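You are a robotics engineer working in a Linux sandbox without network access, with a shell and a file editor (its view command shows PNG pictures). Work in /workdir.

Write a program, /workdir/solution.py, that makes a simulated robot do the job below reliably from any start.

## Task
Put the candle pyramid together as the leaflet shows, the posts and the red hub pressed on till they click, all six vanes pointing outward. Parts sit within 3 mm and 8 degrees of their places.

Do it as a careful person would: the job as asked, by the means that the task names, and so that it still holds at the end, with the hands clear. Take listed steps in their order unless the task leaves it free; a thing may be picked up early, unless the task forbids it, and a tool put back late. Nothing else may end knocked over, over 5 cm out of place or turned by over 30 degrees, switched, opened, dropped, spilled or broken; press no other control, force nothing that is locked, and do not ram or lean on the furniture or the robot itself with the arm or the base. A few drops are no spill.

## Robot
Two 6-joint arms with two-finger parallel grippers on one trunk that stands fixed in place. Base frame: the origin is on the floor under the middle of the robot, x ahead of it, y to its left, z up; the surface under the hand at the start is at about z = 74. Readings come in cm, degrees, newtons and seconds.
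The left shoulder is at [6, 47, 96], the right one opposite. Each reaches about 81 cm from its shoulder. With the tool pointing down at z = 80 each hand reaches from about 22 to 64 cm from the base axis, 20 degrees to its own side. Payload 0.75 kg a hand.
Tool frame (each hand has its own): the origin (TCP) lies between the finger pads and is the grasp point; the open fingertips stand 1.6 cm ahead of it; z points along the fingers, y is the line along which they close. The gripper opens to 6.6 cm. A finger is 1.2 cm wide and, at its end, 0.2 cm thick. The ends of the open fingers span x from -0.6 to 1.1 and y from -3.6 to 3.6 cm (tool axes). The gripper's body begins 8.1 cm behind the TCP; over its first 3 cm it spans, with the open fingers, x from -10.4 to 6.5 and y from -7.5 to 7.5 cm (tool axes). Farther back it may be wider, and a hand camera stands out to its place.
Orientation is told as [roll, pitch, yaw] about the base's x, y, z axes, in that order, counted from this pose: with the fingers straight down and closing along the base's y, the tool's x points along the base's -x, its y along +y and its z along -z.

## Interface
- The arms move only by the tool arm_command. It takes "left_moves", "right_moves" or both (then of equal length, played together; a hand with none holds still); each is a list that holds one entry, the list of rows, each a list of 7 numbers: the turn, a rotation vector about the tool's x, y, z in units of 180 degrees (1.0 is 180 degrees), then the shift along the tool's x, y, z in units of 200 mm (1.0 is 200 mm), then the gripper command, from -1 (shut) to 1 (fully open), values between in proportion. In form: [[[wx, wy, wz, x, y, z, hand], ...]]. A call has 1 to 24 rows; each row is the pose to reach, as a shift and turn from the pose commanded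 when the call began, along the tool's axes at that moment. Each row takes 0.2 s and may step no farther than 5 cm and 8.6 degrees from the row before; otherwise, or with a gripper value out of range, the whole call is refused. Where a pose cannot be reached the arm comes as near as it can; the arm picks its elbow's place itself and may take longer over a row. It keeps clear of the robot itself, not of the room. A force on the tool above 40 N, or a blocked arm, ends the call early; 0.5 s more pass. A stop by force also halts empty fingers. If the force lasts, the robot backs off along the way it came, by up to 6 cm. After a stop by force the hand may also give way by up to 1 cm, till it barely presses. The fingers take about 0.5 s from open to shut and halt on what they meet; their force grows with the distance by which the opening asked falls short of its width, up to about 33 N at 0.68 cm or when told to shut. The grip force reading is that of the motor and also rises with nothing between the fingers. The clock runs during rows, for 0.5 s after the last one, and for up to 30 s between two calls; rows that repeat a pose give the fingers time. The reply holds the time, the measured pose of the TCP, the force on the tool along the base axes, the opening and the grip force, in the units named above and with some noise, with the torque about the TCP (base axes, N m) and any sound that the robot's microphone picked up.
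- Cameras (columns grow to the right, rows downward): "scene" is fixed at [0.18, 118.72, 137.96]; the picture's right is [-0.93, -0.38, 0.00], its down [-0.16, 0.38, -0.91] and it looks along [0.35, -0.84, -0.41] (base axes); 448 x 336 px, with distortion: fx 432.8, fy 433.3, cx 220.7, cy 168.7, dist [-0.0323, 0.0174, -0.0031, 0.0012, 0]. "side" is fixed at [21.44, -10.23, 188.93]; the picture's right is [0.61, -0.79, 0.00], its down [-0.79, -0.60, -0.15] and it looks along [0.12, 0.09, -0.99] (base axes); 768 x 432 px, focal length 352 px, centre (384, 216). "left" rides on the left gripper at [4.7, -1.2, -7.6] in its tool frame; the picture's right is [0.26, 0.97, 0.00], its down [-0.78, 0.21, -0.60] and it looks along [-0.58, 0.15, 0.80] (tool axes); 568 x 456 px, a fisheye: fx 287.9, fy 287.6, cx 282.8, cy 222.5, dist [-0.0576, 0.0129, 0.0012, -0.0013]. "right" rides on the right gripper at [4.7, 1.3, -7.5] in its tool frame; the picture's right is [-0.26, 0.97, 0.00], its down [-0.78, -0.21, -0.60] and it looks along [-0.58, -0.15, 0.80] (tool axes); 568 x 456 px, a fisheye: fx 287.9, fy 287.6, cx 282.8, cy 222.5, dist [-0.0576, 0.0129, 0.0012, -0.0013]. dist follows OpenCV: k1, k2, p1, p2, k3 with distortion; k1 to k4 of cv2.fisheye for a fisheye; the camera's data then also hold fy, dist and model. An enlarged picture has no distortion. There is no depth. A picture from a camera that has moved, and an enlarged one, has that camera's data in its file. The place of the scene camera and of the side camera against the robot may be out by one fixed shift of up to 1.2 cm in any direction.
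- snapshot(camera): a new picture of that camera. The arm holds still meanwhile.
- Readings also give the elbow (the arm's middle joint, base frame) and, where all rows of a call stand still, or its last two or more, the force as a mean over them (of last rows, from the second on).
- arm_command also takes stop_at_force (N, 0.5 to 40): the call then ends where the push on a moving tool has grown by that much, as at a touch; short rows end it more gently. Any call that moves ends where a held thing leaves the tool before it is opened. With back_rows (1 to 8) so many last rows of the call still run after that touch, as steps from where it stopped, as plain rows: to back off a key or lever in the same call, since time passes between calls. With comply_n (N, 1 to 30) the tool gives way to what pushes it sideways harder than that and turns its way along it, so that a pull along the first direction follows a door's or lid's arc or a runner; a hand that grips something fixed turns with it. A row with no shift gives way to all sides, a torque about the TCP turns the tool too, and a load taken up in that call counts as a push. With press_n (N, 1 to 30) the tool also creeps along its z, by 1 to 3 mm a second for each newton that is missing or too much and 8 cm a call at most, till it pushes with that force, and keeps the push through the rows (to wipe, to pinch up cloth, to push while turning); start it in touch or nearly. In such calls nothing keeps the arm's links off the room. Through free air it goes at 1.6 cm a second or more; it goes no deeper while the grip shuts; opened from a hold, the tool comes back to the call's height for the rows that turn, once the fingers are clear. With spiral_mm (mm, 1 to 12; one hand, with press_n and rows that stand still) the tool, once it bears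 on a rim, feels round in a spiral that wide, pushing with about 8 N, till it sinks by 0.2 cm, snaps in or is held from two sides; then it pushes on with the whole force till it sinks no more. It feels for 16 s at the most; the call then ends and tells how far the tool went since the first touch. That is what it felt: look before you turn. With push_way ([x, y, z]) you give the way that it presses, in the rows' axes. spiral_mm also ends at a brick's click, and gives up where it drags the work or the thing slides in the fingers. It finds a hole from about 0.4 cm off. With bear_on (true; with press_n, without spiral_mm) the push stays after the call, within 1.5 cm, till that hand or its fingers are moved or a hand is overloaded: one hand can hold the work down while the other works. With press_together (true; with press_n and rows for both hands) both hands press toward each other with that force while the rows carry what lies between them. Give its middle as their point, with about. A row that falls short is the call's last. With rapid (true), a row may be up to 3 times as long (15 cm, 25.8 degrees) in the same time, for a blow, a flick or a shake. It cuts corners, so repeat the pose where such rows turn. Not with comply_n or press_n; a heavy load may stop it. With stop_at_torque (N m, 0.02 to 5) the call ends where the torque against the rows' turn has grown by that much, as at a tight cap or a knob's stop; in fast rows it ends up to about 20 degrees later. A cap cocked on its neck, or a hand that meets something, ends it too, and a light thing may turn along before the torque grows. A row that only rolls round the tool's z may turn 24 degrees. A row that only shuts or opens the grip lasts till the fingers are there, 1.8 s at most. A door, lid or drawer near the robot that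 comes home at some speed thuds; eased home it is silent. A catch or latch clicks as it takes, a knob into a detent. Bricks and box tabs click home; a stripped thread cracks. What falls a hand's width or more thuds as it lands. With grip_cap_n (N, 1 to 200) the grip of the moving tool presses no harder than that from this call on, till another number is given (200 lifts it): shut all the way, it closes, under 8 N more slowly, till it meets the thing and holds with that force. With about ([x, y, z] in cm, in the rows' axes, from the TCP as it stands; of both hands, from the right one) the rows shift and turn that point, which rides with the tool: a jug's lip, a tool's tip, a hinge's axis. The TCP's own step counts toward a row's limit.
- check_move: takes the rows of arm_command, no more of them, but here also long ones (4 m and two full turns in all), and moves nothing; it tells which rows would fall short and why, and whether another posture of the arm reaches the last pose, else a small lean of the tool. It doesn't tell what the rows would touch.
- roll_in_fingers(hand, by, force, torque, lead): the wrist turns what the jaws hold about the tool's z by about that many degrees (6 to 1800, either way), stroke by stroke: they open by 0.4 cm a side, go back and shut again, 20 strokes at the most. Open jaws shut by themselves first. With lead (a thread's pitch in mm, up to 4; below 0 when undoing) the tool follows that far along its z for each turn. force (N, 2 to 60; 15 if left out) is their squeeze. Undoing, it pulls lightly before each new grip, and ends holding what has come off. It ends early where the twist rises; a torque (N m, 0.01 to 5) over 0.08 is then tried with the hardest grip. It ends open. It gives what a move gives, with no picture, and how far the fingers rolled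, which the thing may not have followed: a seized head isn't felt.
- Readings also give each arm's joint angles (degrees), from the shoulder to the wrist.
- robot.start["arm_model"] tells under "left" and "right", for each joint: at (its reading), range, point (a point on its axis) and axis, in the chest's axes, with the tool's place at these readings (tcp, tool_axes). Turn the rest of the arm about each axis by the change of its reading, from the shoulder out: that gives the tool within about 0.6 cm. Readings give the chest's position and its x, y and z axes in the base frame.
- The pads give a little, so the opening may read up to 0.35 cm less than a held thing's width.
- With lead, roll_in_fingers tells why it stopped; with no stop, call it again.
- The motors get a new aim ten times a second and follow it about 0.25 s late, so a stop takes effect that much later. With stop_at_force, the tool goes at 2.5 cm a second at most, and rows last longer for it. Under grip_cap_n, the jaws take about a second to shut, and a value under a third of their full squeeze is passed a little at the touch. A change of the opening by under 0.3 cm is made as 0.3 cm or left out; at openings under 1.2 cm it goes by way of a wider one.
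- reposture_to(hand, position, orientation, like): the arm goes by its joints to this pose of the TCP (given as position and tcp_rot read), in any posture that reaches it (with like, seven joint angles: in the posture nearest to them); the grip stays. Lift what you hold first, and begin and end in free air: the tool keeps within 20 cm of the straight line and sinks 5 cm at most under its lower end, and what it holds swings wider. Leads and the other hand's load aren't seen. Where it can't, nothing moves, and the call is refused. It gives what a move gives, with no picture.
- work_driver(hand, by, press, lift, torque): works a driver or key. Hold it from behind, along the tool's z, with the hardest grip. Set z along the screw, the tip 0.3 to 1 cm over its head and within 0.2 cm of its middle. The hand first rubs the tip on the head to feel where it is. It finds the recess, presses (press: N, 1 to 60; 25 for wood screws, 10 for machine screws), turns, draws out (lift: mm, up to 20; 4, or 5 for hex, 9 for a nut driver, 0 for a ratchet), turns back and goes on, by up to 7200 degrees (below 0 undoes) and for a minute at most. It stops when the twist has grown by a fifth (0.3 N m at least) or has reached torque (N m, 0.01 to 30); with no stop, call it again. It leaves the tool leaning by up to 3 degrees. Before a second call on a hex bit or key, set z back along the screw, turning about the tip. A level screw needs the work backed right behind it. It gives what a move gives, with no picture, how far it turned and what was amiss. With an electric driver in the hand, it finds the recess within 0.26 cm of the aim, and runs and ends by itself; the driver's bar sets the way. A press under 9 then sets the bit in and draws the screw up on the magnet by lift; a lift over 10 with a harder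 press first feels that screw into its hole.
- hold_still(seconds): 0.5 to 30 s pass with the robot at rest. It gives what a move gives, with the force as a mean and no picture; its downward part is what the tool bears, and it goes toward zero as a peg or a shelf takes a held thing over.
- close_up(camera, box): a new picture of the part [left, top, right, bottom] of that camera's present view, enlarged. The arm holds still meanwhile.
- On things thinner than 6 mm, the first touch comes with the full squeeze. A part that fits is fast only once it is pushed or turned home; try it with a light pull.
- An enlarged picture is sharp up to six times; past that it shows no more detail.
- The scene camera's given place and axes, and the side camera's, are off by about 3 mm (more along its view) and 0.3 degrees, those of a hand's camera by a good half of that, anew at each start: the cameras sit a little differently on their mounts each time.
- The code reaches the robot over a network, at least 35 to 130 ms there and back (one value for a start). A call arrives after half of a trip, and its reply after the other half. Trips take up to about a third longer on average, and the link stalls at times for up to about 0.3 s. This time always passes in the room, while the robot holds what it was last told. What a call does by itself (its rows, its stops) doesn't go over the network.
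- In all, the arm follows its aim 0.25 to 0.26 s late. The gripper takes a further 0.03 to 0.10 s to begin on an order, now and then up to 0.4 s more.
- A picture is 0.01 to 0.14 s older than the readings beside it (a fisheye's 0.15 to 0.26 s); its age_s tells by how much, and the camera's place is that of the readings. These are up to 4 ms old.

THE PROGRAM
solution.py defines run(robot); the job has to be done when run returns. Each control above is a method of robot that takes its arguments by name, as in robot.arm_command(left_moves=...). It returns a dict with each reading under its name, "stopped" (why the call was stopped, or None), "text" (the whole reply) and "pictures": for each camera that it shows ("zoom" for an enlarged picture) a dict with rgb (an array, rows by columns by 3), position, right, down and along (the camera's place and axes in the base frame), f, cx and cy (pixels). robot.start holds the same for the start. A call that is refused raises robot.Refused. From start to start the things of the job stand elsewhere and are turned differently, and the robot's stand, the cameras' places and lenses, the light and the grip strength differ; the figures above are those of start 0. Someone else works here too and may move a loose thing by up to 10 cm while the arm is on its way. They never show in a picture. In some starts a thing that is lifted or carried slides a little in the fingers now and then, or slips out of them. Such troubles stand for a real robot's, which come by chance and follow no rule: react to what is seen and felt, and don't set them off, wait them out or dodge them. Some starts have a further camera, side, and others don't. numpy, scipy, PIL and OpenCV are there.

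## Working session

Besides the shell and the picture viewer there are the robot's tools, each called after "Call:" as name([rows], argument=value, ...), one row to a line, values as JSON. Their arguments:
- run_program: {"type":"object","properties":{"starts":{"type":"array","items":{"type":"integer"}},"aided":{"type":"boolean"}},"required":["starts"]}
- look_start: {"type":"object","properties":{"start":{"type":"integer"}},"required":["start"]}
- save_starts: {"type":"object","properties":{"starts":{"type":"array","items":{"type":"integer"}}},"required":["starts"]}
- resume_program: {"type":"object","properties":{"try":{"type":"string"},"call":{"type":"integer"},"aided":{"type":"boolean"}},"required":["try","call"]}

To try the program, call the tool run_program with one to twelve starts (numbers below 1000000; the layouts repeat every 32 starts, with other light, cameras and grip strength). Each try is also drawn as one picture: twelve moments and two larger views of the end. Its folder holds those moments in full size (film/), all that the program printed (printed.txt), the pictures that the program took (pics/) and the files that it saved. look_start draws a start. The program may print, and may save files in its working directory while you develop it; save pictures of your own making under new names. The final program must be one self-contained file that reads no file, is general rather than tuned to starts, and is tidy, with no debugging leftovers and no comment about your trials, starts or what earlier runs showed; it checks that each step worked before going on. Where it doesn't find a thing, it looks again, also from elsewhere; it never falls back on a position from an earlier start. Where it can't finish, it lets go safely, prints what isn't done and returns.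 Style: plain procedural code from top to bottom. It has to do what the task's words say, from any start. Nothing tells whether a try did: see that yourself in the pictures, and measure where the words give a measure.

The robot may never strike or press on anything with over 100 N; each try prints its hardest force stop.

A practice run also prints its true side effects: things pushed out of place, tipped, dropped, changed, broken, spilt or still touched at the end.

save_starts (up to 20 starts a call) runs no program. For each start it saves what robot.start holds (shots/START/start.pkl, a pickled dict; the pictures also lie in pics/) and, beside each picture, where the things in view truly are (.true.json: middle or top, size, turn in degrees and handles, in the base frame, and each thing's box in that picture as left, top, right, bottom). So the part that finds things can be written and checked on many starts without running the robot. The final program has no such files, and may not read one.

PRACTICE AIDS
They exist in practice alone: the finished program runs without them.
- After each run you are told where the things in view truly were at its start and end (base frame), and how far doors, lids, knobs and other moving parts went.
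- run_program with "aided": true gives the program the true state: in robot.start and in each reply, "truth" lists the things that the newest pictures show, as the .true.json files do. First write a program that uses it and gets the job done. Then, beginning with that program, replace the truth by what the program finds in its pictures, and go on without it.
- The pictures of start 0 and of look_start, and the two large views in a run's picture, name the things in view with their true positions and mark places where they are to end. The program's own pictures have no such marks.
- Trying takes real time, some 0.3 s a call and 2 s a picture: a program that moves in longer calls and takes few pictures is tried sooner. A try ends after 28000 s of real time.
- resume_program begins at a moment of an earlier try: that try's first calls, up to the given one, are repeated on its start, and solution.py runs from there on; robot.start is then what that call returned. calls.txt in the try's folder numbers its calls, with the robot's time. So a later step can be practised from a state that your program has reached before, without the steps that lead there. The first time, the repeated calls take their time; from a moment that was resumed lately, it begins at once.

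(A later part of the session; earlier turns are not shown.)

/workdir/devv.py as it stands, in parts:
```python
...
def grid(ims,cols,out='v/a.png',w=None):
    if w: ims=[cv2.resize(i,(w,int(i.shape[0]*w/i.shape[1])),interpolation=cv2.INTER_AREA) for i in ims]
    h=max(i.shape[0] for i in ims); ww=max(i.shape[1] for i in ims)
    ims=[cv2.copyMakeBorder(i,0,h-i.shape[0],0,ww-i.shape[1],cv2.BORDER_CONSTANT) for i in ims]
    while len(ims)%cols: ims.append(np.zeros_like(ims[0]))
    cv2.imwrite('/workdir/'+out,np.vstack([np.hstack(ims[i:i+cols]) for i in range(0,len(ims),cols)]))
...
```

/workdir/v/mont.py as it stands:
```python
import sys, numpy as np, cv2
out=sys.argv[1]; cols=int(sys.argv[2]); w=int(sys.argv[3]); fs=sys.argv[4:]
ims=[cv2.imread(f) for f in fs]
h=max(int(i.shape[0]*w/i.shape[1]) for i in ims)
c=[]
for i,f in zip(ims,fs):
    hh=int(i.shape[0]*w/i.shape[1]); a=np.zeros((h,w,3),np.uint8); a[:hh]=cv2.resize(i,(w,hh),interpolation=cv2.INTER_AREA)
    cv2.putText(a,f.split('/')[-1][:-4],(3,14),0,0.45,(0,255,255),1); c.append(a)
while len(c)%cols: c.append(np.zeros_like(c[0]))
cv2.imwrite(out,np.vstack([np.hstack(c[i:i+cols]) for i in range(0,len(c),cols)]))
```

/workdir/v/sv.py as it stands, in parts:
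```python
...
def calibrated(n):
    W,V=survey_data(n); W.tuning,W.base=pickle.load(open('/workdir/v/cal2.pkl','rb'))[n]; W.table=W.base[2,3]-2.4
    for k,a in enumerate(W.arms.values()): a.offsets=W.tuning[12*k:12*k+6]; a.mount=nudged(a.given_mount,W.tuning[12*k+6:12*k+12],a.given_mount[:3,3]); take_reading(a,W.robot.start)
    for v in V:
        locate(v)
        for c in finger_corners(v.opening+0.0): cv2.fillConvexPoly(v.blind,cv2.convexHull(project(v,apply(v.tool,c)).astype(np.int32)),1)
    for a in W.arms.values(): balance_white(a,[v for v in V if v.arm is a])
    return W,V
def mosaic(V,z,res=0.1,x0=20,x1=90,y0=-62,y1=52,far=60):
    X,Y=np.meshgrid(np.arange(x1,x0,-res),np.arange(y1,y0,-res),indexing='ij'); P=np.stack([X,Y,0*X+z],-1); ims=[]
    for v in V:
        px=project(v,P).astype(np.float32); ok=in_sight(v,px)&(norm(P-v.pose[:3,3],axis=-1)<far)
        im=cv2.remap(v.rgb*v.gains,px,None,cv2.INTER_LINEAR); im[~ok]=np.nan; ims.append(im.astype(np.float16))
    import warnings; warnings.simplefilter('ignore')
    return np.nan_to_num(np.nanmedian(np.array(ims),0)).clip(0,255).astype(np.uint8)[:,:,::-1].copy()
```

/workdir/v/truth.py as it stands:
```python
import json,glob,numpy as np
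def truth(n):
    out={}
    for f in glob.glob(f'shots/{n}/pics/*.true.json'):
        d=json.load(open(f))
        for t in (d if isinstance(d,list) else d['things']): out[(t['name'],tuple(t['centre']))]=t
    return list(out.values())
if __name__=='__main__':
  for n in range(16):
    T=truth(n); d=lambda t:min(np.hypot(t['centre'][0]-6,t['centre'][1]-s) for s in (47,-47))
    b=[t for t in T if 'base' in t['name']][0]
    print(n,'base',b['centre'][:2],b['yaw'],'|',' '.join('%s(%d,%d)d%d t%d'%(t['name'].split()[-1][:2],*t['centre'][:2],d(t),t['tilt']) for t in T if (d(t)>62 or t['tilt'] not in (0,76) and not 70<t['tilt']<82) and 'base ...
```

Call:
run_program(starts=[0,1,2,3,4,5,6,7,8,9,10,11])

```text
start 0: the program ran to its end; ended at 1303 s after 705 calls; force stops 2, the hardest at 42 N; side effects: dolly rail1 was pushed out of place; picture: runs/031_start0/film.png
truly, at the start (base frame, cm): pyramid base middle [46.3, 4.2, 75.9], turned -7.0 degrees; turntable middle [55.0, 23.2, 84.2], turned -90.0 degrees; fir tree middle [29.5, 32.2, 77.4], turned 118.0 degrees; candle middle [33.5, -26.3, 77.7], turned -90.0 degrees; fir tree middle [40.9, 40.5, 77.4], turned -98.0 degrees; candle middle [33.5, -31.8, 77.7], turned -90.0 degrees; fir tree middle [40.3, 27.7, 77.4], turned 133.0 degrees; candle middle [33.5, -37.3, 77.7], turned -90.0 degrees; three-armed crown middle [55.0, 39.9, 75.3], turned -38.0 degrees; vane middle [49.1, -29.4, 75.4], turned -108.0 degrees; vane middle [44.6, -16.3, 75.1], turned 153.0 degrees; vane middle [49.0, -40.6, 75.1], turned -92.0 degrees; vane middle [37.3, -45.5, 75.1], turned -57.0 degrees; vane middle [65.6, -26.7, 75.1], turned -35.0 degrees; vane middle [69.6, -38.9, 75.1], turned -92.0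 degrees; post middle [36.0, 41.7, 82.4], turned -90.0 degrees
truly, at the end (base frame, cm): pyramid base middle [46.3, 4.1, 75.9], turned -8.0 degrees; turntable middle [46.3, 4.1, 85.2], turned -114.0 degrees; fir tree middle [49.6, 4.4, 80.8], turned -65.0 degrees; candle middle [33.5, -26.3, 77.7], turned -90.0 degrees; fir tree middle [44.4, 6.7, 80.8], turned -7.0 degrees; candle middle [33.5, -31.8, 77.7], turned -90.0 degrees; fir tree middle [45.0, 1.0, 80.8], turned 56.0 degrees; candle middle [33.5, -37.3, 77.7], turned -90.0 degrees; three-armed crown middle [45.3, 2.7, 91.2], turned -128.0 degrees; vane middle [45.5, -3.0, 95.9], turned -97.0 degrees; vane middle [45.8, -17.3, 75.1], turned 154.0 degrees; vane middle [49.0, -40.6, 75.1], turned -92.0 degrees; vane middle [17.1, 5.1, 5.7], turned -90.0 degrees; vane middle [65.6, -26.7, 75.1], turned -35.0 degrees; vane middle [69.6, -38.9, 75.1], turned -92.0 degrees; post middle [43.6, 10.8, 83.3], turned -114.0 degrees
stopped by request at 10 parts

start 1: the program ran to its end; ended at 1598 s after 929 calls; force stops 0; side effects: none; picture: runs/031_start1/film.png
truly, at the start (base frame, cm): pyramid base middle [47.0, -2.3, 75.9], turned 0.0 degrees; turntable middle [60.9, 17.5, 83.3], turned -35.0 degrees; fir tree middle [30.1, 23.6, 77.4], turned -164.0 degrees; candle middle [33.5, -31.3, 77.7], turned -90.0 degrees; fir tree middle [31.2, 14.4, 77.4], turned -115.0 degrees; candle middle [33.5, -36.8, 77.7], turned -90.0 degrees; fir tree middle [26.2, 14.7, 77.4], turned 63.0 degrees; candle middle [33.5, -42.3, 77.7], turned -90.0 degrees; three-armed crown middle [54.7, 37.3, 75.3], turned 126.0 degrees; vane middle [31.3, 6.0, 75.1], turned 99.0 degrees; vane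 middle [52.0, -23.2, 76.3], turned -90.0 degrees; vane middle [64.6, -22.5, 75.1], turned -105.0 degrees; vane middle [43.0, -35.7, 75.5], turned 36.0 degrees; vane middle [77.4, -31.5, 75.1], turned -6.0 degrees; vane middle [44.0, -19.9, 75.5], turned 80.0 degrees; post middle [36.0, 36.7, 82.4], turned -90.0 degrees
truly, at the end (base frame, cm): pyramid base middle [47.2, -2.2, 75.9], turned -4.0 degrees; turntable middle [47.3, -2.2, 85.2], turned -31.0 degrees; fir tree middle [50.1, -3.9, 80.8], turned -77.0 degrees; candle middle [51.1, -10.2, 80.2], turned 86.0 degrees; fir tree middle [44.4, -3.9, 80.8], turned 158.0 degrees; candle middle [52.1, 5.1, 80.2], turned -44.0 degrees; fir tree middle [47.4, 1.1, 80.8], turned 173.0 degrees; candle middle [38.5, -1.7, 80.2], turned -152.0 degrees; three-armed crown middle [46.4, -0.6, 91.2], turned 116.0 degrees; vane middle [40.6, -4.7, 95.9], turned -160.0 degrees; vane middle [41.8, 2.4, 95.9], turned 140.0 degrees; vane middle [54.0, 0.2, 95.9], turned 20.0 degrees; vane middle [48.6, 4.8, 95.9], turned 80.0 degrees; vane middle [46.0, -9.3, 95.9], turned -100.0 degrees; vane middle [52.8, -6.8, 95.9], turned -40.0 degrees; post middle [54.4, -2.7, 83.3], turned -100.0 degrees
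The pyramid is put together.

start 2: the program ran to its end; ended at 1817 s after 1089 calls; force stops 0; side effects: none; picture: runs/031_start2/film.png
truly, at the start (base frame, cm): pyramid base middle [52.5, -8.3, 75.9], turned -4.0 degrees; turntable middle [55.0, 13.2, 84.2], turned -90.0 degrees; fir tree middle [29.8, 6.4, 77.4], turned -22.0 degrees; candle middle [33.5, -36.3, 77.7], turned -90.0 degrees; fir tree middle [43.2, 24.1, 77.4], turned 67.0 degrees; candle middle [33.5, -41.8, 77.7], turned -90.0 degrees; fir tree middle [29.5, 19.5, 77.4], turned 30.0 degrees; candle middle [33.5, -47.3, 77.7], turned -90.0 degrees; three-armed crown middle [66.3, 29.5, 75.3], turned -12.0 degrees; vane middle [53.1, -31.8, 75.1], turned -151.0 degrees; vane middle [57.1, -25.7, 75.5], turned 8.0 degrees; vane middle [40.4, -42.7, 75.1], turned -80.0 degrees; vane middle [32.2, -15.7, 75.1], turned 36.0 degrees; vane middle [32.3, -51.9, 75.1], turned 166.0 degrees; vane middle [70.3, -36.5, 75.1], turned -100.0 degrees; post middle [36.0, 31.7, 82.4], turned -90.0 degrees
truly, at the end (base frame, cm): pyramid base middle [52.7, -8.1, 75.9], turned -2.0 degrees; turntable middle [52.7, -8.1, 85.2], turned 92.0 degrees; fir tree middle [52.6, -4.9, 80.8], turned 126.0 degrees; candle middle [43.9, -7.7, 80.2], turned 43.0 degrees; fir tree middle [49.9, -9.9, 80.8], turned -107.0 degrees; candle middle [57.4, -0.7, 80.2], turned -20.0 degrees; fir tree middle [55.6, -9.7, 80.8], turned 88.0 degrees; candle middle [56.7, -15.9, 80.2], turned -102.0 degrees; three-armed crown middle [54.4, -8.2, 91.2], turned -2.0 degrees; vane middle [47.9, -13.4, 95.9], turned -132.0 degrees; vane middle [45.7, -6.6, 95.9], turned 168.0 degrees; vane middle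 [59.7, -9.7, 95.9], turned -12.0 degrees; vane middle [54.9, -14.9, 95.9], turned -72.0 degrees; vane middle [57.5, -2.8, 95.9], turned 48.0 degrees; vane middle [50.5, -1.3, 95.9], turned 108.0 degrees; post middle [48.8, -14.2, 83.3], turned -173.0 degrees
The pyramid is put together.

start 3: the program ran to its end; ended at 1503 s after 770 calls; force stops 0; side effects: none; picture: runs/031_start3/film.png
truly, at the start (base frame, cm): pyramid base middle [55.0, -11.3, 75.9], turned 177.0 degrees; turntable middle [60.0, 8.2, 84.2], turned -90.0 degrees; fir tree middle [35.5, 19.6, 77.4], turned -6.0 degrees; candle middle [38.5, -41.3, 77.7], turned -90.0 degrees; fir tree middle [39.7, -11.8, 77.4], turned 145.0 degrees; candle middle [38.5, -46.8, 77.7], turned -90.0 degrees; fir tree middle [49.5, 4.0, 77.4], turned -54.0 degrees; candle middle [38.5, -52.3, 77.7], turned -90.0 degrees; three-armed crown middle [57.0, 25.8, 75.3], turned 151.0 degrees; vane middle [33.8, -30.6, 75.3], turned -97.0 degrees; vane middle [48.9, -54.3, 75.1], turned -146.0 degrees; vane middle [63.4, -34.8, 75.1], turned 133.0 degrees; vane middle [50.5, -43.3, 75.5], turned -115.0 degrees; vane middle [57.0, -47.7, 76.3], turned -90.0 degrees; vane middle [66.6, -49.6, 75.3], turned 159.0 degrees; post middle [41.0, 26.7, 82.4], turned -90.0 degrees
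truly, at the end (base frame, cm): pyramid base middle [53.6, -8.8, 75.9], turned 135.0 degrees; turntable middle [53.6, -8.8, 85.2], turned -77.0 degrees; fir tree middle [56.0, -6.5, 80.8], turned -24.0 degrees; candle middle [38.5, -41.3, 77.7], turned -90.0 degrees; fir tree middle [54.3, -12.0, 80.8], turned 163.0 degrees; candle middle [38.5, -46.8, 77.7], turned -90.0 degrees; fir tree middle [50.4, -7.8, 80.8], turned -110.0 degrees; candle middle [38.5, -52.3, 77.7], turned -90.0 degrees; three-armed crown middle [57.0, 25.8, 75.3], turned 151.0 degrees; vane middle [33.8, -30.6, 75.3], turned -97.0 degrees; vane middle [48.9, -54.3, 75.1], turned -146.0 degrees; vane middle [63.4, -34.8, 75.1], turned 133.0 degrees; vane middle [50.5, -43.3, 75.5], turned -115.0 degrees; vane middle [57.0, -47.7, 76.3], turned -90.0 degrees; vane middle [66.6, -49.6, 75.3], turned 159.0 degrees; post middle [48.5, -3.7, 83.3], turned -151.0 degrees
stopped by request at 7 parts

start 4: the program ran to its end; ended at 1628 s after 931 calls; force stops 0; side effects: none; picture: runs/031_start4/film.png
truly, at the start (base frame, cm): pyramid base middle [41.8, -5.5, 75.9], turned -6.0 degrees; turntable middle [50.0, 13.2, 84.2], turned -90.0 degrees; fir tree middle [25.9, -4.0, 77.4], turned -149.0 degrees; candle middle [28.5, -36.3, 77.7], turned -90.0 degrees; fir tree middle [27.5, 12.3, 78.0], turned -5.0 degrees; candle middle [28.5, -41.8, 77.7], turned -90.0 degrees; fir tree middle [25.9, 4.7, 77.4], turned 76.0 degrees; candle middle [28.5, -47.3, 77.7], turned -90.0 degrees; three-armed crown middle [52.6, 30.1, 75.3], turned 87.0 degrees; vane middle [35.1, -28.8, 75.1], turned 90.0 degrees; vane middle [47.0, -28.2, 76.3], turned -90.0 degrees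; vane middle [54.0, -24.2, 75.4], turned 66.0 degrees; vane middle [40.0, -42.7, 76.3], turned -90.0 degrees; vane middle [50.6, -50.8, 75.1], turned 171.0 degrees; vane middle [53.3, -41.0, 75.5], turned 103.0 degrees; post middle [31.0, 31.7, 82.4], turned -90.0 degrees
truly, at the end (base frame, cm): pyramid base middle [42.1, -6.1, 75.9], turned -4.0 degrees; turntable middle [42.1, -6.1, 85.2], turned -21.0 degrees; fir tree middle [45.2, -7.3, 80.8], turned -111.0 degrees; candle middle [33.4, -5.4, 80.2], turned -23.0 degrees; fir tree middle [39.6, -8.2, 80.8], turned -94.0 degrees; candle middle [47.1, 1.1, 80.2], turned 45.0 degrees; fir tree middle [41.6, -2.9, 80.8], turned -149.0 degrees; candle middle [46.0, -14.0, 80.2], turned -154.0 degrees; three-armed crown middle [43.9, -6.2, 91.2], turned -4.0 degrees; vane middle [42.3, 1.0, 95.9], turned 89.0 degrees; vane middle [48.2, -9.9, 95.9], turned -31.0 degrees; vane middle [48.4, -2.7, 95.9], turned 29.0 degrees; vane middle [42.0, -13.3, 95.9], turned -91.0 degrees; vane middle [35.9, -9.5, 95.9], turned -151.0 degrees; vane middle [36.1, -2.4, 95.9], turned 149.0 degrees; post middle [49.3, -6.6, 83.3], turned -153.0 degrees
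The pyramid is put together.

start 5: the program ran to its end; ended at 1439 s after 822 calls; force stops 0; side effects: none; picture: runs/031_start5/film.png
truly, at the start (base frame, cm): pyramid base middle [48.5, 3.4, 75.9], turned 4.0 degrees; turntable middle [55.0, 23.3, 84.2], turned -90.0 degrees; fir tree middle [45.1, 16.4, 75.2], turned -172.0 degrees; candle middle [33.5, -26.3, 77.7], turned -90.0 degrees; fir tree middle [30.7, -1.0, 77.4], turned 140.0 degrees; candle middle [33.5, -31.8, 77.7], turned -90.0 degrees; fir tree middle [41.2, 31.2, 77.4], turned 167.0 degrees; candle middle [33.5, -37.3, 77.7], turned -90.0 degrees; three-armed crown middle [55.2, 39.1, 75.3], turned 76.0 degrees; vane middle [45.0, -18.2, 76.3], turned -90.0 degrees; vane middle [52.0, -18.2, 76.3], turned -90.0 degrees; vane middle [60.9, -23.1, 75.1], turned 145.0 degrees; vane middle [45.1, -32.0, 75.1], turned 139.0 degrees; vane middle [74.3, -38.9, 75.1], turned -11.0 degrees; vane middle [59.0, -32.7, 76.3], turned -90.0 degrees; post middle [36.0, 41.7, 82.4], turned -90.0 degrees
truly, at the end (base frame, cm): pyramid base middle [48.4, 3.4, 75.9], turned 4.0 degrees; turntable middle [48.5, 3.4, 85.2], turned 76.0 degrees; fir tree middle [49.3, 6.6, 80.8], turned -6.0 degrees; candle middle [39.7, 2.9, 80.2], turned 43.0 degrees; fir tree middle [50.9, 1.1, 80.8], turned 2.0 degrees; candle middle [52.4, 11.2, 80.2], turned -36.0 degrees; fir tree middle [45.3, 2.5, 80.8], turned 135.0 degrees; candle middle [53.3, -3.9, 80.2], turned -98.0 degrees; three-armed crown middle [50.1, 3.4, 91.2], turned 4.0 degrees; vane middle [44.8, 9.5, 95.9], turned 121.0 degrees; vane middle [51.9, 9.6, 95.9], turned 61.0 degrees; vane middle [52.2, -2.7, 95.9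], turned -59.0 degrees; vane middle [41.3, 3.3, 95.9], turned -179.0 degrees; vane middle [45.0, -2.9, 95.9], turned -119.0 degrees; vane middle [55.6, 3.5, 95.9], turned 1.0 degrees; post middle [45.2, -3.1, 83.3], turned -130.0 degrees
The pyramid is put together.

start 6: the program ran to its end; ended at 1483 s after 828 calls; force stops 0; side effects: none; picture: runs/031_start6/film.png
truly, at the start (base frame, cm): pyramid base middle [42.8, -6.1, 75.9], turned -3.0 degrees; turntable middle [50.0, 13.2, 84.2], turned -90.0 degrees; fir tree middle [24.1, 10.4, 77.4], turned 75.0 degrees; candle middle [28.5, -36.3, 77.7], turned -90.0 degrees; fir tree middle [36.7, 22.6, 77.4], turned -61.0 degrees; candle middle [28.5, -41.8, 77.7], turned -90.0 degrees; fir tree middle [25.2, 0.6, 77.4], turned -150.0 degrees; candle middle [28.5, -47.3, 77.7], turned -90.0 degrees; three-armed crown middle [47.6, 29.7, 75.3], turned 2.0 degrees; vane middle [40.0, -28.2, 76.3], turned -90.0 degrees; vane middle [47.0, -28.2, 76.3], turned -90.0 degrees; vane middle [34.2, -42.3, 75.1], turned -107.0 degrees; vane middle [63.9, -31.3, 75.1], turned 13.0 degrees; vane middle [63.1, -44.6, 75.1], turned 57.0 degrees; vane middle [49.9, -47.8, 75.3], turned 125.0 degrees; post middle [31.0, 31.7, 82.4], turned -90.0 degrees
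truly, at the end (base frame, cm): pyramid base middle [42.9, -6.0, 75.9], turned -3.0 degrees; turntable middle [42.9, -6.0, 85.2], turned -2.0 degrees; fir tree middle [46.2, -6.1, 80.8], turned 108.0 degrees; candle middle [34.2, -5.6, 80.2], turned 47.0 degrees; fir tree middle [41.1, -8.8, 80.8], turned 145.0 degrees; candle middle [47.0, -13.8, 80.2], turned -142.0 degrees; fir tree middle [41.3, -3.1, 80.8], turned 2.0 degrees; candle middle [47.7, 1.4, 80.2], turned 139.0 degrees; three-armed crown middle [41.9, -7.5, 91.2], turned -123.0 degrees; vane middle [48.1, -1.1, 95.9], turned 43.0 degrees; vane middle [49.7, -8.0, 95.9], turned -17.0 degrees; vane middle [41.3, 1.0, 95.9], turned 103.0 degrees; vane middle [44.5, -12.9, 95.9], turned -77.0 degrees; vane middle [36.0, -3.9, 95.9], turned 163.0 degrees; vane middle [37.7, -10.9, 95.9], turned -137.0 degrees; post middle [50.1, -6.3, 83.3], turned -89.0 degrees
The pyramid is put together.

start 7: the program ran to its end; ended at 1738 s after 926 calls; force stops 1, the hardest at 40 N; side effects: dolly rail1 was pushed out of place; picture: runs/031_start7/film.png
truly, at the start (base frame, cm): pyramid base middle [43.4, -2.1, 75.9], turned 179.0 degrees; turntable middle [49.0, 15.8, 83.3], turned 90.0 degrees; fir tree middle [57.9, 5.0, 77.4], turned -166.0 degrees; candle middle [33.5, -31.3, 77.7], turned -90.0 degrees; fir tree middle [41.0, 40.0, 77.4], turned -117.0 degrees; candle middle [33.5, -36.8, 77.7], turned -90.0 degrees; fir tree middle [29.7, 32.6, 77.4], turned 28.0 degrees; candle middle [33.5, -42.3, 77.7], turned -90.0 degrees; three-armed crown middle [67.0, 34.9, 75.3], turned 126.0 degrees; vane middle [45.0, -23.2, 76.3], turned -90.0 degrees; vane middle [52.0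, -23.2, 76.3], turned -90.0 degrees; vane middle [59.0, -23.2, 76.3], turned -90.0 degrees; vane middle [38.8, -41.9, 75.1], turned -117.0 degrees; vane middle [29.8, -41.3, 75.3], turned -99.0 degrees; vane middle [62.0, -35.8, 75.3], turned 165.0 degrees; post middle [36.0, 36.7, 82.4], turned -90.0 degrees
truly, at the end (base frame, cm): pyramid base middle [42.6, -1.1, 75.9], turned 150.0 degrees; turntable middle [42.6, -1.1, 85.2], turned -91.0 degrees; fir tree middle [45.5, 0.5, 80.8], turned 38.0 degrees; candle middle [35.1, -5.4, 80.2], turned 59.0 degrees; fir tree middle [42.6, -4.4, 80.8], turned 35.0 degrees; candle middle [42.6, 7.7, 80.2], turned 35.0 degrees; fir tree middle [39.8, 0.6, 80.8], turned 2.0 degrees; candle middle [50.2, -5.4, 80.2], turned -69.0 degrees; three-armed crown middle [41.1, -0.1, 91.2], turned 150.0 degrees; vane middle [48.9, 2.4, 95.9], turned 29.0 degrees; vane middle [48.8, -4.8, 95.9], turned -31.0 degrees; vane middle [42.5, -8.2, 95.9], turned -91.0 degrees; vane middle [42.8, 6.1, 95.9], turned 89.0 degrees; vane middle [36.4, -4.6, 95.9], turned -151.0 degrees; vane middle [36.5, 2.6, 95.9], turned 149.0 degrees; post middle [36.4, 2.5, 83.3], turned -135.0 degrees
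The pyramid is put together.

start 8: the program ran to its end; ended at 857 s after 337 calls; force stops 0; side effects: none; picture: runs/031_start8/film.png
truly, at the start (base frame, cm): pyramid base middle [42.0, -7.3, 75.9], turned 0.0 degrees; turntable middle [45.5, 11.6, 83.8], turned 14.0 degrees; fir tree middle [22.1, 19.5, 77.4], turned 155.0 degrees; candle middle [28.5, -36.3, 77.7], turned -90.0 degrees; fir tree middle [24.4, 26.5, 77.4], turned 38.0 degrees; candle middle [28.5, -41.8, 77.7], turned -90.0 degrees; fir tree middle [27.4, -3.2, 77.4], turned -51.0 degrees; candle middle [28.5, -47.3, 77.7], turned -90.0 degrees; three-armed crown middle [62.9, 28.3, 75.3], turned 20.0 degrees; vane middle [23.9, -39.3, 75.1], turned -96.0 degrees; vane middle [42.1, -24.6, 75.4], turned -121.0 degrees; vane middle [36.5, -35.5, 75.1], turned 172.0 degrees; vane middle [36.8, -43.9, 75.3], turned -80.0 degrees; vane middle [49.0, -46.7, 75.1], turned -109.0 degrees; vane middle [55.9, -32.5, 75.1], turned 45.0 degrees; post middle [31.0, 31.7, 82.4], turned -90.0 degrees
truly, at the end (base frame, cm): pyramid base middle [42.0, -7.3, 75.9], turned 0.0 degrees; turntable middle [42.0, -7.3, 85.2], turned 71.0 degrees; fir tree middle [22.1, 19.5, 77.4], turned 155.0 degrees; candle middle [28.5, -36.3, 77.7], turned -90.0 degrees; fir tree middle [43.1, -4.2, 80.8], turned -81.0 degrees; candle middle [28.5, -41.8, 77.7], turned -90.0 degrees; fir tree middle [38.7, -8.0, 80.8], turned 68.0 degrees; candle middle [28.5, -47.3, 77.7], turned -90.0 degrees; three-armed crown middle [62.9, 28.3, 75.3], turned 20.0 degrees; vane middle [23.9, -39.3, 75.1], turned -96.0 degrees; vane middle [42.1, -24.6, 75.4], turned -121.0 degrees; vane middle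 [36.5, -35.5, 75.1], turned 172.0 degrees; vane middle [36.8, -43.9, 75.3], turned -80.0 degrees; vane middle [49.0, -46.7, 75.1], turned -109.0 degrees; vane middle [55.9, -32.5, 75.1], turned 45.0 degrees; post middle [31.0, 31.7, 82.4], turned -90.0 degrees
stopped by request at 3 parts

start 9: the program ran to its end; ended at 537 s after 317 calls; force stops 0; side effects: none; picture: runs/031_start9/film.png
truly, at the start (base frame, cm): pyramid base middle [44.9, 2.5, 75.9], turned 8.0 degrees; turntable middle [60.0, 23.2, 84.2], turned -90.0 degrees; fir tree middle [62.4, 12.4, 77.4], turned -84.0 degrees; candle middle [38.5, -26.3, 77.7], turned -90.0 degrees; fir tree middle [32.2, 26.5, 77.4], turned 43.0 degrees; candle middle [38.5, -31.8, 77.7], turned -90.0 degrees; fir tree middle [64.4, -0.7, 77.4], turned -140.0 degrees; candle middle [38.5, -37.3, 77.7], turned -90.0 degrees; three-armed crown middle [53.0, 40.1, 75.3], turned 102.0 degrees; vane middle [41.0, -43.6, 75.1], turned -171.0 degrees; vane middle [55.5, -18.5, 75.5], turned 60.0 degrees; vane middle [64.3, -11.5, 75.5], turned -96.0 degrees; vane middle [50.0, -32.7, 76.3], turned -90.0 degrees; vane middle [74.0, -25.7, 75.1], turned 93.0 degrees; vane middle [70.0, -37.0, 75.1], turned 43.0 degrees; post middle [41.0, 41.7, 82.4], turned -90.0 degrees
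truly, at the end (base frame, cm): pyramid base middle [44.9, 2.5, 75.9], turned 8.0 degrees; turntable middle [44.9, 2.6, 85.2], turned -111.0 degrees; fir tree middle [43.8, -0.5, 80.8], turned -52.0 degrees; candle middle [38.5, -26.3, 77.7], turned -90.0 degrees; fir tree middle [42.9, 5.1, 80.8], turned 67.0 degrees; candle middle [38.5, -31.8, 77.7], turned -90.0 degrees; fir tree middle [64.4, -0.7, 77.4], turned -140.0 degrees; candle middle [38.5, -37.3, 77.7], turned -90.0 degrees; three-armed crown middle [53.0, 40.1, 75.3], turned 102.0 degrees; vane middle [41.0, -43.6, 75.1], turned -171.0 degrees; vane middle [55.5, -18.5, 75.5], turned 60.0 degrees; vane middle [64.3, -11.5, 75.5], turned -96.0 degrees; vane middle [50.0, -32.7, 76.3], turned -90.0 degrees; vane middle [74.0, -25.7, 75.1], turned 93.0 degrees; vane middle [70.0, -37.0, 75.1], turned 43.0 degrees; post middle [41.0, 41.7, 82.4], turned -90.0 degrees
Not done: 1 x tree, 3 x post, 1 x crown, 1 x hub, 6 x vane, 3 x candle

start 10: the program ran to its end; ended at 1394 s after 817 calls; force stops 2, the hardest at 40 N; side effects: none; picture: runs/031_start10/film.png
truly, at the start (base frame, cm): pyramid base middle [49.4, -0.4, 75.9], turned 1.0 degrees; turntable middle [55.0, 18.3, 84.2], turned -90.0 degrees; fir tree middle [37.3, 20.1, 77.4], turned 140.0 degrees; candle middle [33.5, -31.3, 77.7], turned -90.0 degrees; fir tree middle [30.4, 8.1, 77.4], turned 113.0 degrees; candle middle [33.5, -36.8, 77.7], turned -90.0 degrees; fir tree middle [43.2, 32.1, 77.4], turned -110.0 degrees; candle middle [33.5, -42.3, 77.7], turned -90.0 degrees; three-armed crown middle [67.3, 35.5, 75.3], turned 175.0 degrees; vane middle [44.7, -23.3, 75.5], turned 85.0 degrees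; vane middle [52.0, -23.2, 76.3], turned -90.0 degrees; vane middle [59.0, -23.2, 76.3], turned -90.0 degrees; vane middle [49.5, -43.0, 75.3], turned 137.0 degrees; vane middle [41.5, -30.8, 75.3], turned -18.0 degrees; vane middle [61.0, -31.0, 75.2], turned 180.0 degrees; post middle [36.0, 36.7, 82.4], turned -90.0 degrees
truly, at the end (base frame, cm): pyramid base middle [49.3, -0.4, 75.9], turned 1.0 degrees; turntable middle [49.3, -0.4, 85.2], turned -166.0 degrees; fir tree middle [50.2, 2.8, 80.8], turned -47.0 degrees; candle middle [40.5, -0.5, 80.2], turned 1.0 degrees; fir tree middle [46.1, -1.2, 80.8], turned 39.0 degrees; candle middle [53.6, 7.3, 80.2], turned -28.0 degrees; fir tree middle [51.6, -2.7, 80.8], turned -123.0 degrees; candle middle [53.8, -7.9, 80.2], turned -90.0 degrees; three-armed crown middle [48.5, 1.0, 91.2], turned 121.0 degrees; vane middle [42.9, 2.8, 95.9], turned 153.0 degrees; vane middle [43.3, -4.3, 95.9], turned -147.0 degrees; vane middle [49.7, -7.5, 95.9], turned -87.0 degrees; vane middle [55.3, 3.5, 95.9], turned 33.0 degrees; vane middle [55.7, -3.6, 95.9], turned -27.0 degrees; vane middle [48.9, 6.8, 95.9], turned 93.0 degrees; post middle [56.5, -0.3, 83.3], turned -159.0 degrees
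The pyramid is put together.

start 11: the program ran to its end; ended at 1561 s after 857 calls; force stops 0; side effects: none; picture: runs/031_start11/film.png
truly, at the start (base frame, cm): pyramid base middle [42.0, -7.3, 75.9], turned 0.0 degrees; turntable middle [56.4, 12.7, 83.3], turned 147.0 degrees; fir tree middle [25.0, 35.5, 77.4], turned 172.0 degrees; candle middle [28.5, -36.3, 77.7], turned -90.0 degrees; fir tree middle [25.6, 30.3, 77.4], turned -82.0 degrees; candle middle [28.5, -41.8, 77.7], turned -90.0 degrees; fir tree middle [23.7, -5.0, 77.4], turned -145.0 degrees; candle middle [28.5, -47.3, 77.7], turned -90.0 degrees; three-armed crown middle [59.2, 29.4, 75.3], turned 113.0 degrees; vane middle [44.8, -31.5, 75.1], turned -18.0 degrees; vane middle [65.3, -39.2, 75.1], turned -23.0 degrees; vane middle [57.6, -32.4, 75.1], turned -22.0 degrees; vane middle [37.3, -38.4, 75.6], turned -32.0 degrees; vane middle [55.9, -47.0, 75.1], turned -101.0 degrees; vane middle [46.5, -52.7, 75.1], turned -112.0 degrees; post middle [31.0, 31.7, 82.4], turned -90.0 degrees
truly, at the end (base frame, cm): pyramid base middle [42.0, -7.3, 75.9], turned -1.0 degrees; turntable middle [42.0, -7.3, 85.2], turned -13.0 degrees; fir tree middle [45.2, -8.0, 80.8], turned 84.0 degrees; candle middle [33.1, -7.2, 80.2], turned 39.0 degrees; fir tree middle [39.8, -9.7, 80.8], turned 100.0 degrees; candle middle [46.2, -15.0, 80.2], turned -141.0 degrees; fir tree middle [41.0, -4.2, 80.8], turned 9.0 degrees; candle middle [46.4, 0.3, 80.2], turned 110.0 degrees; three-armed crown middle [41.1, -5.9, 91.2], turned 119.0 degrees; vane middle [35.0, -5.9, 95.9], turned 168.0 degrees; vane middle [39.8, -0.5, 95.9], turned 108.0 degrees; vane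 middle [37.2, -12.7, 95.9], turned -132.0 degrees; vane middle [46.7, -2.0, 95.9], turned 48.0 degrees; vane middle [44.2, -14.1, 95.9], turned -72.0 degrees; vane middle [49.0, -8.8, 95.9], turned -12.0 degrees; post middle [49.2, -7.4, 83.3], turned -116.0 degrees
The pyramid is put together.
```

```bash
cd /workdir; pkill -f 'mon.txt|while true' ; awk 'NR%5==0' /tmp/mon.txt | head -12; cat > v/sum.sh <<'E'
#!/bin/bash
# trouble lines of the logs
for f in "$@"; do echo "--- $f"; grep -v ' : \|heard: snap' $f/log.txt | grep 'False\|STOP=[^N]\|heard\|NOT SEEN\|failed\|NO WAY\|look_for\|set_down\|press_again\|inspect\|follow:' | cut -c1-${W:-170} | head -${N:-14}; done
E
chmod +x v/sum.sh; N=16 v/sum.sh runs/031_start{0,7,10,3,8,9}
```

```text
02:24:24 1324 0.43
02:34:25 2026 3.01 314 361 328 325 326 402 361 322 360 345 298 369
02:44:26 1956 1.02 708 752 703 698 721 777 745 697 714 733 742 537
02:54:27 1827 1.11 995 1064 1022 1029 1016 1141 1024 1006 1027 1042 857 537
03:04:27 1547 1.20 1303 1404 1332 1380 1358 1503 1378 1366 1354 1390 857 537
03:14:28 517 0.16 1303 1598 1394 1561 1720 1503 1628 1439 1483 1738 857 537
03:24:29 295 0.00 1303 1598 1394 1561 1817 1503 1628 1439 1483 1738 857 537
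--- runs/031_start0
[392 643s]     arm_command STOP=stopped in row 1 (right hand): the force on the tool passed its limit at 40 N (the readings are from after the []
[395 648s] pick vane False open [3.44, 1.71] clicks 4 (30s)
[407 670s] look_for_lost parts 25 (31s)
[445 730s]     arm_command STOP=stopped in row 3 (right hand): the force on the tool passed its limit at 42 N (the readings are from after the []
[456 746s] hand_over vane False open [3.16, 0.19] clicks 4 (26s)
[467 766s] take_stock False views 4 leaf wide wide wide long long vane vane vane vane? cand cand cand (5s)
[482 795s] take_stock False views 10 leaf wide wide wide long long vane vane vane vane? cand cand cand (5s)
[511 856s] take_stock False views 20 leaf wide wide wide long long vane vane vane vane cand cand cand (1s)
[511 856s] look_for_lost parts 25 (253s)
[518 887s] hand_over vane False open [3.16, 0.09] clicks 4 (33s)
[529 906s] take_stock False views 4 leaf wide wide wide long long vane vane vane vane cand cand cand (1s)
[541 926s] take_stock False views 10 leaf wide wide wide long long vane vane vane vane cand cand cand (1s)
[561 970s] take_stock False views 20 leaf wide wide wide long long vane vane vane vane cand cand cand (2s)
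[561 970s] look_for_lost parts 25 (190s)
[567 995s] hand_over vane False open [3.16, 0.09] clicks 4 (19s)
[576 1017s] hand_over vane False open [3.16, 0.09] clicks 4 (25s)
--- runs/031_start7
[76 133s] take_stock False views 34 leaf wide wide wide long long turn tree tree tree post post post crow hub vane vane vane vane vane cand cand cand (132s)
[554 946s]     arm_command STOP=stopped in row 1 (right hand): the force on the tool passed its limit at 40 N (the readings are from after the []
[556 949s] follow: fell short [ 0.14  3.38 -0.35 -0.09 -1.33  0.66]
[695 1237s] swing hub 90 False (41s)
[704 1258s] look_for_lost parts 25 (35s)
[839 1550s] next_way == candle NO WAY (3s)
[846 1568s] set_down True (22s)
[856 1596s] look_for_lost parts 25 (40s)
[925 1720s] inspect True (62s)
--- runs/031_start10
[355 620s]     arm_command STOP=None ['heard: pop']
[591 986s]     arm_command STOP=stopped in row 3 (right hand): the force on the tool passed its limit at 40 N (the readings are from after the []
[593 988s]     arm_command STOP=stopped in row 3 (right hand): the force on the tool passed its limit at 40 N (the readings are from after the []
[816 1376s] inspect True (79s)
--- runs/031_start3
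[75 126s] take_stock False views 34 leaf wide wide wide long long turn tree tree tree post post crow hub vane vane vane vane vane vane cand cand cand (81s)
[124 236s] take_stock False views 58 leaf wide wide wide long long turn tree tree tree post post crow hub vane vane vane vane vane vane cand cand cand (10s)
[174 341s] take_stock False views 82 leaf wide wide wide long long turn tree tree tree post post crow hub vane vane vane vane vane vane cand cand cand (12s)
[474 866s] look_for_lost parts 25 (143s)
[477 886s] pick post False open [3.59, 6.6] clicks 2 (22s)
[485 902s] look_for_lost parts 25 (28s)
[490 919s] pick post False open [3.09, 6.6] clicks 2 (23s)
[506 942s] look_for_lost parts 25 (46s)
[509 957s] pick post False open [6.6, 3.59] clicks 2 (16s)
[517 972s] look_for_lost parts 25 (29s)
[524 986s] pick post False open [3.8, 6.6] clicks 2 (21s)
[535 1009s]     arm_command STOP=None ['heard: pop']
[575 1071s] press_again missing 1 (56s)
[577 1076s] press_again missing 1 (8s)
[588 1096s]   d138 amiss NOT SEEN post 
[593 1108s]   d139 amiss NOT SEEN post 0.58/292 0.11/202
--- runs/031_start8
[162 335s] next_way == tree NO WAY (0s)
[167 352s] set_down True (17s)
[177 372s] look_for_lost parts 25 (27s)
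[205 413s] next_way == tree NO WAY (17s)
[217 454s] look_for_lost parts 25 (41s)
[217 454s] next_way == tree NO WAY (16s)
[226 483s] look_for_lost parts 25 (32s)
[226 483s] next_way == tree NO WAY (14s)
[235 513s] look_for_lost parts 25 (31s)
[235 513s] next_way == tree NO WAY (18s)
[244 542s] look_for_lost parts 25 (27s)
[244 542s] next_way == tree NO WAY (14s)
[253 574s] look_for_lost parts 25 (31s)
[253 574s] next_way == tree NO WAY (14s)
[263 608s] look_for_lost parts 25 (31s)
[263 608s] next_way == tree NO WAY (16s)
--- runs/031_start9
[167 285s] next_way == tree NO WAY (0s)
[178 307s] look_for_lost parts 25 (35s)
[178 307s] next_way == tree NO WAY (0s)
[189 326s] look_for_lost parts 25 (27s)
[189 326s] next_way == tree NO WAY (0s)
[197 341s] look_for_lost parts 25 (21s)
[197 341s] next_way == tree NO WAY (0s)
[206 358s] look_for_lost parts 25 (26s)
[206 358s] next_way == tree NO WAY (0s)
[214 369s] look_for_lost parts 25 (18s)
[214 369s] next_way == tree NO WAY (0s)
[222 382s] look_for_lost parts 25 (20s)
[222 382s] next_way == tree NO WAY (0s)
[230 398s] look_for_lost parts 25 (24s)
[230 398s] next_way == tree NO WAY (0s)
[238 410s] look_for_lost parts 25 (17s)
```

```bash
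cd /workdir && L(){ awk -F'[][ ]' -v a=$2 -v b=$3 '$2>=a && $2<=b' runs/031_start$1/log.txt | cut -c1-160; }; L 0 383 396; echo; L 0 436 458; echo; L 7 545 560; echo; L 10 580 600; cat > v/L <<'E'
#!/bin/bash
awk -F'[][ ]' -v a=$2 -v b=$3 '$2>=a && $2<=b' /workdir/runs/$1/log.txt | cut -c1-${W:-160}
E
chmod +x v/L; ./py -c "
from sv import *
ims=[]
for n in (0,7,3,4):
    W,V=calibrated(n); ims.append(mosaic(V,75.5,0.16,10,90,-80,56,70))
grid(ims,2)"
```

```text
[385 634s]   d86 fit vane r 0.44 n222 turn [-12.   -0.    0.8] shift [ 0.31  0.83 -0.26] 0.2s
[387 636s]   d87 fit vane r 0.27 n443 turn [ 0.2 -2.8 -0. ] shift [ 0.05  0.09 -0.05] 0.0s
[392 643s]     arm_command STOP=stopped in row 1 (right hand): the force on the tool passed its limit at 40 N (the readings are from after the []
[395 648s] pick vane False open [3.44, 1.71] clicks 4 (30s)

[437 717s]   d110 amiss vane 0.78/330 0.75/170 [ 23. -47.] h 5 lean 2.5
[437 717s] sits_well vane True (2s)
[437 717s] place vane True open [6.54, 2.48] clicks 4 (48s)
[437 717s] next_way == vane cost 4.4 pick by 0 right tilt 46 w0.2/0.2 at [ 34. -42.] (1s)
[439 723s]   d111 fit vane r 0.66 n221 turn [ 0.1 -0.5 -0.2] shift [ 0.01 -0.07 -0.03] 0.0s
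[441 725s]   d112 fit vane r 0.63 n440 turn [-0.4  0.2 -0.2] shift [ 0.02  0.03 -0.02] 0.0s
[445 730s]     arm_command STOP=stopped in row 3 (right hand): the force on the tool passed its limit at 42 N (the readings are from after the []
[448 735s] pick vane True open [6.54, 0.15] clicks 4 (22s)
[449 735s]   d113 fit vane r 0.34 n176 turn [ 2.4 -2.1  3.8] shift [-0.05 -0.11  0.02] 0.3s
[449 735s] next_way == vane cost 3.7 pass by 0 w1.2 (0s)
[454 744s]   d114 fit vane l 0.30 n147 turn [ 1.  -1.3 -0.2] shift [ 0.09 -0.12  0.02] 0.2s
[456 746s]   d115 fit vane l 0.24 n292 turn [ 0.6  0.1 -0.2] shift [ 0.06 -0.22  0.01] 0.0s
[456 746s] hand_over vane False open [3.16, 0.19] clicks 4 (26s)
[457 746s]   d116 fit vane r 0.38 n141 turn [ 0.1 -0.  -2.8] shift [ 0.04 -0.05 -0.03] 0.2s

[545 933s]   d113 fit hub l 0.73 n374 turn [ 0.1 -0.  -0. ] shift [ 0.03 -0.05  0.  ] 0.2s
[545 933s] swing hub 30 True (39s)
[545 933s] next_way == vane cost 2.5 pick by 0 right tilt 21 w1.6/1.2 at [ 58. -19.] (0s)
[547 938s]   d114 fit vane r 0.82 n162 turn [-0.2  0.5  0. ] shift [-0.06 -0.04  0.01] 0.0s
[549 940s]   d115 fit vane r 0.78 n320 turn [0.2 0.6 0.2] shift [ 0.02  0.06 -0.09] 0.0s
[554 946s]     arm_command STOP=stopped in row 1 (right hand): the force on the tool passed its limit at 40 N (the readings are from after the []
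[556 949s] follow: fell short [ 0.14  3.38 -0.35 -0.09 -1.33  0.66]
[556 949s] pick vane True open [2.42, 1.12] clicks 4 (24s)
[557 949s]   d116 fit vane r 0.72 n131 turn [0.1 0.4 0.3] shift [-0.04  0.06 -0.05] 0.1s
[557 949s] next_way == vane cost 0.5 place by 0 tilt 15 (0s)

[585 976s]   d140 amiss vane 0.69/311 0.82/156 [ 8. 15.] h 1 lean 2.4
[585 976s] sits_well vane True (2s)
[585 976s] place vane True open [2.5, 6.55] clicks 4 (62s)
[585 976s] next_way == vane cost 5.0 pick by 0 right tilt 33 w0.2/0.2 at [ 38. -30.] (1s)
[587 981s]   d141 fit vane r 0.84 n221 turn [-0.6 -0.  -0.3] shift [-0.01  0.03 -0.02] 0.0s
[589 983s]   d142 fit vane r 0.82 n440 turn [0.2 0.6 0.4] shift [ 0.02  0.03 -0.04] 0.1s
[591 986s]     arm_command STOP=stopped in row 3 (right hand): the force on the tool passed its limit at 40 N (the readings are from after the []
[593 988s]     arm_command STOP=stopped in row 3 (right hand): the force on the tool passed its limit at 40 N (the readings are from after the []
[597 994s] pick vane True open [2.5, 0.08] clicks 4 (22s)
[598 994s]   d143 fit vane r 0.80 n167 turn [-0.3 -0.4 -1.1] shift [ 0.18  0.12 -0.16] 0.2s
[598 994s] next_way == vane cost 4.3 pass by 0 w1.2 (0s)
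```

View /workdir/v/a.png

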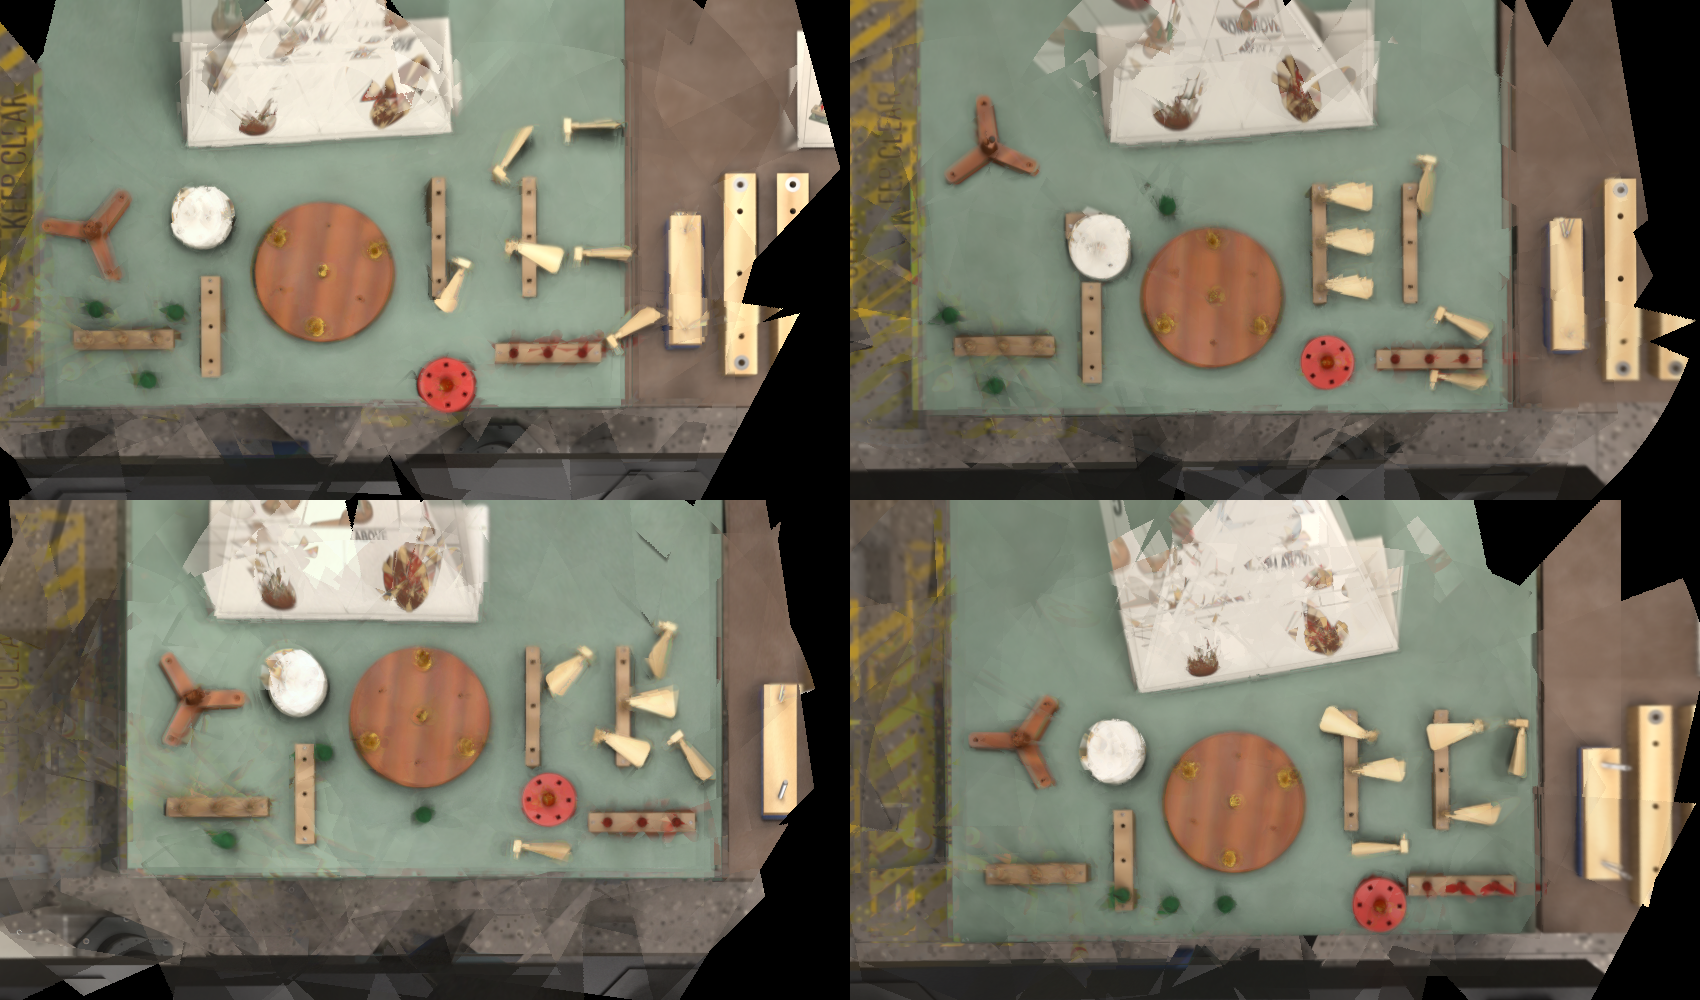

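```bash
cd /workdir && R=runs/031_start; python3 v/mont.py v/b.png 3 440 ${R}0/d086* ${R}0/d112* ${R}0/d113* ${R}0/d115* ${R}7/d115* ${R}10/d142*; sed -n '388,393p;442,446p' runs/031_start0/calls.txt | tr '\n' ';'
```

```text
388 638.1 s arm_command;389 639.3 s arm_command;390 640.5 s arm_command;391 641.8 s arm_command;392 642.6 s arm_command;393 643.4 s reposture_to;442 726.6 s arm_command;443 727.8 s arm_command;444 729.0 s arm_command;445 730.0 s arm_command;446 730.9 s reposture_to;
```

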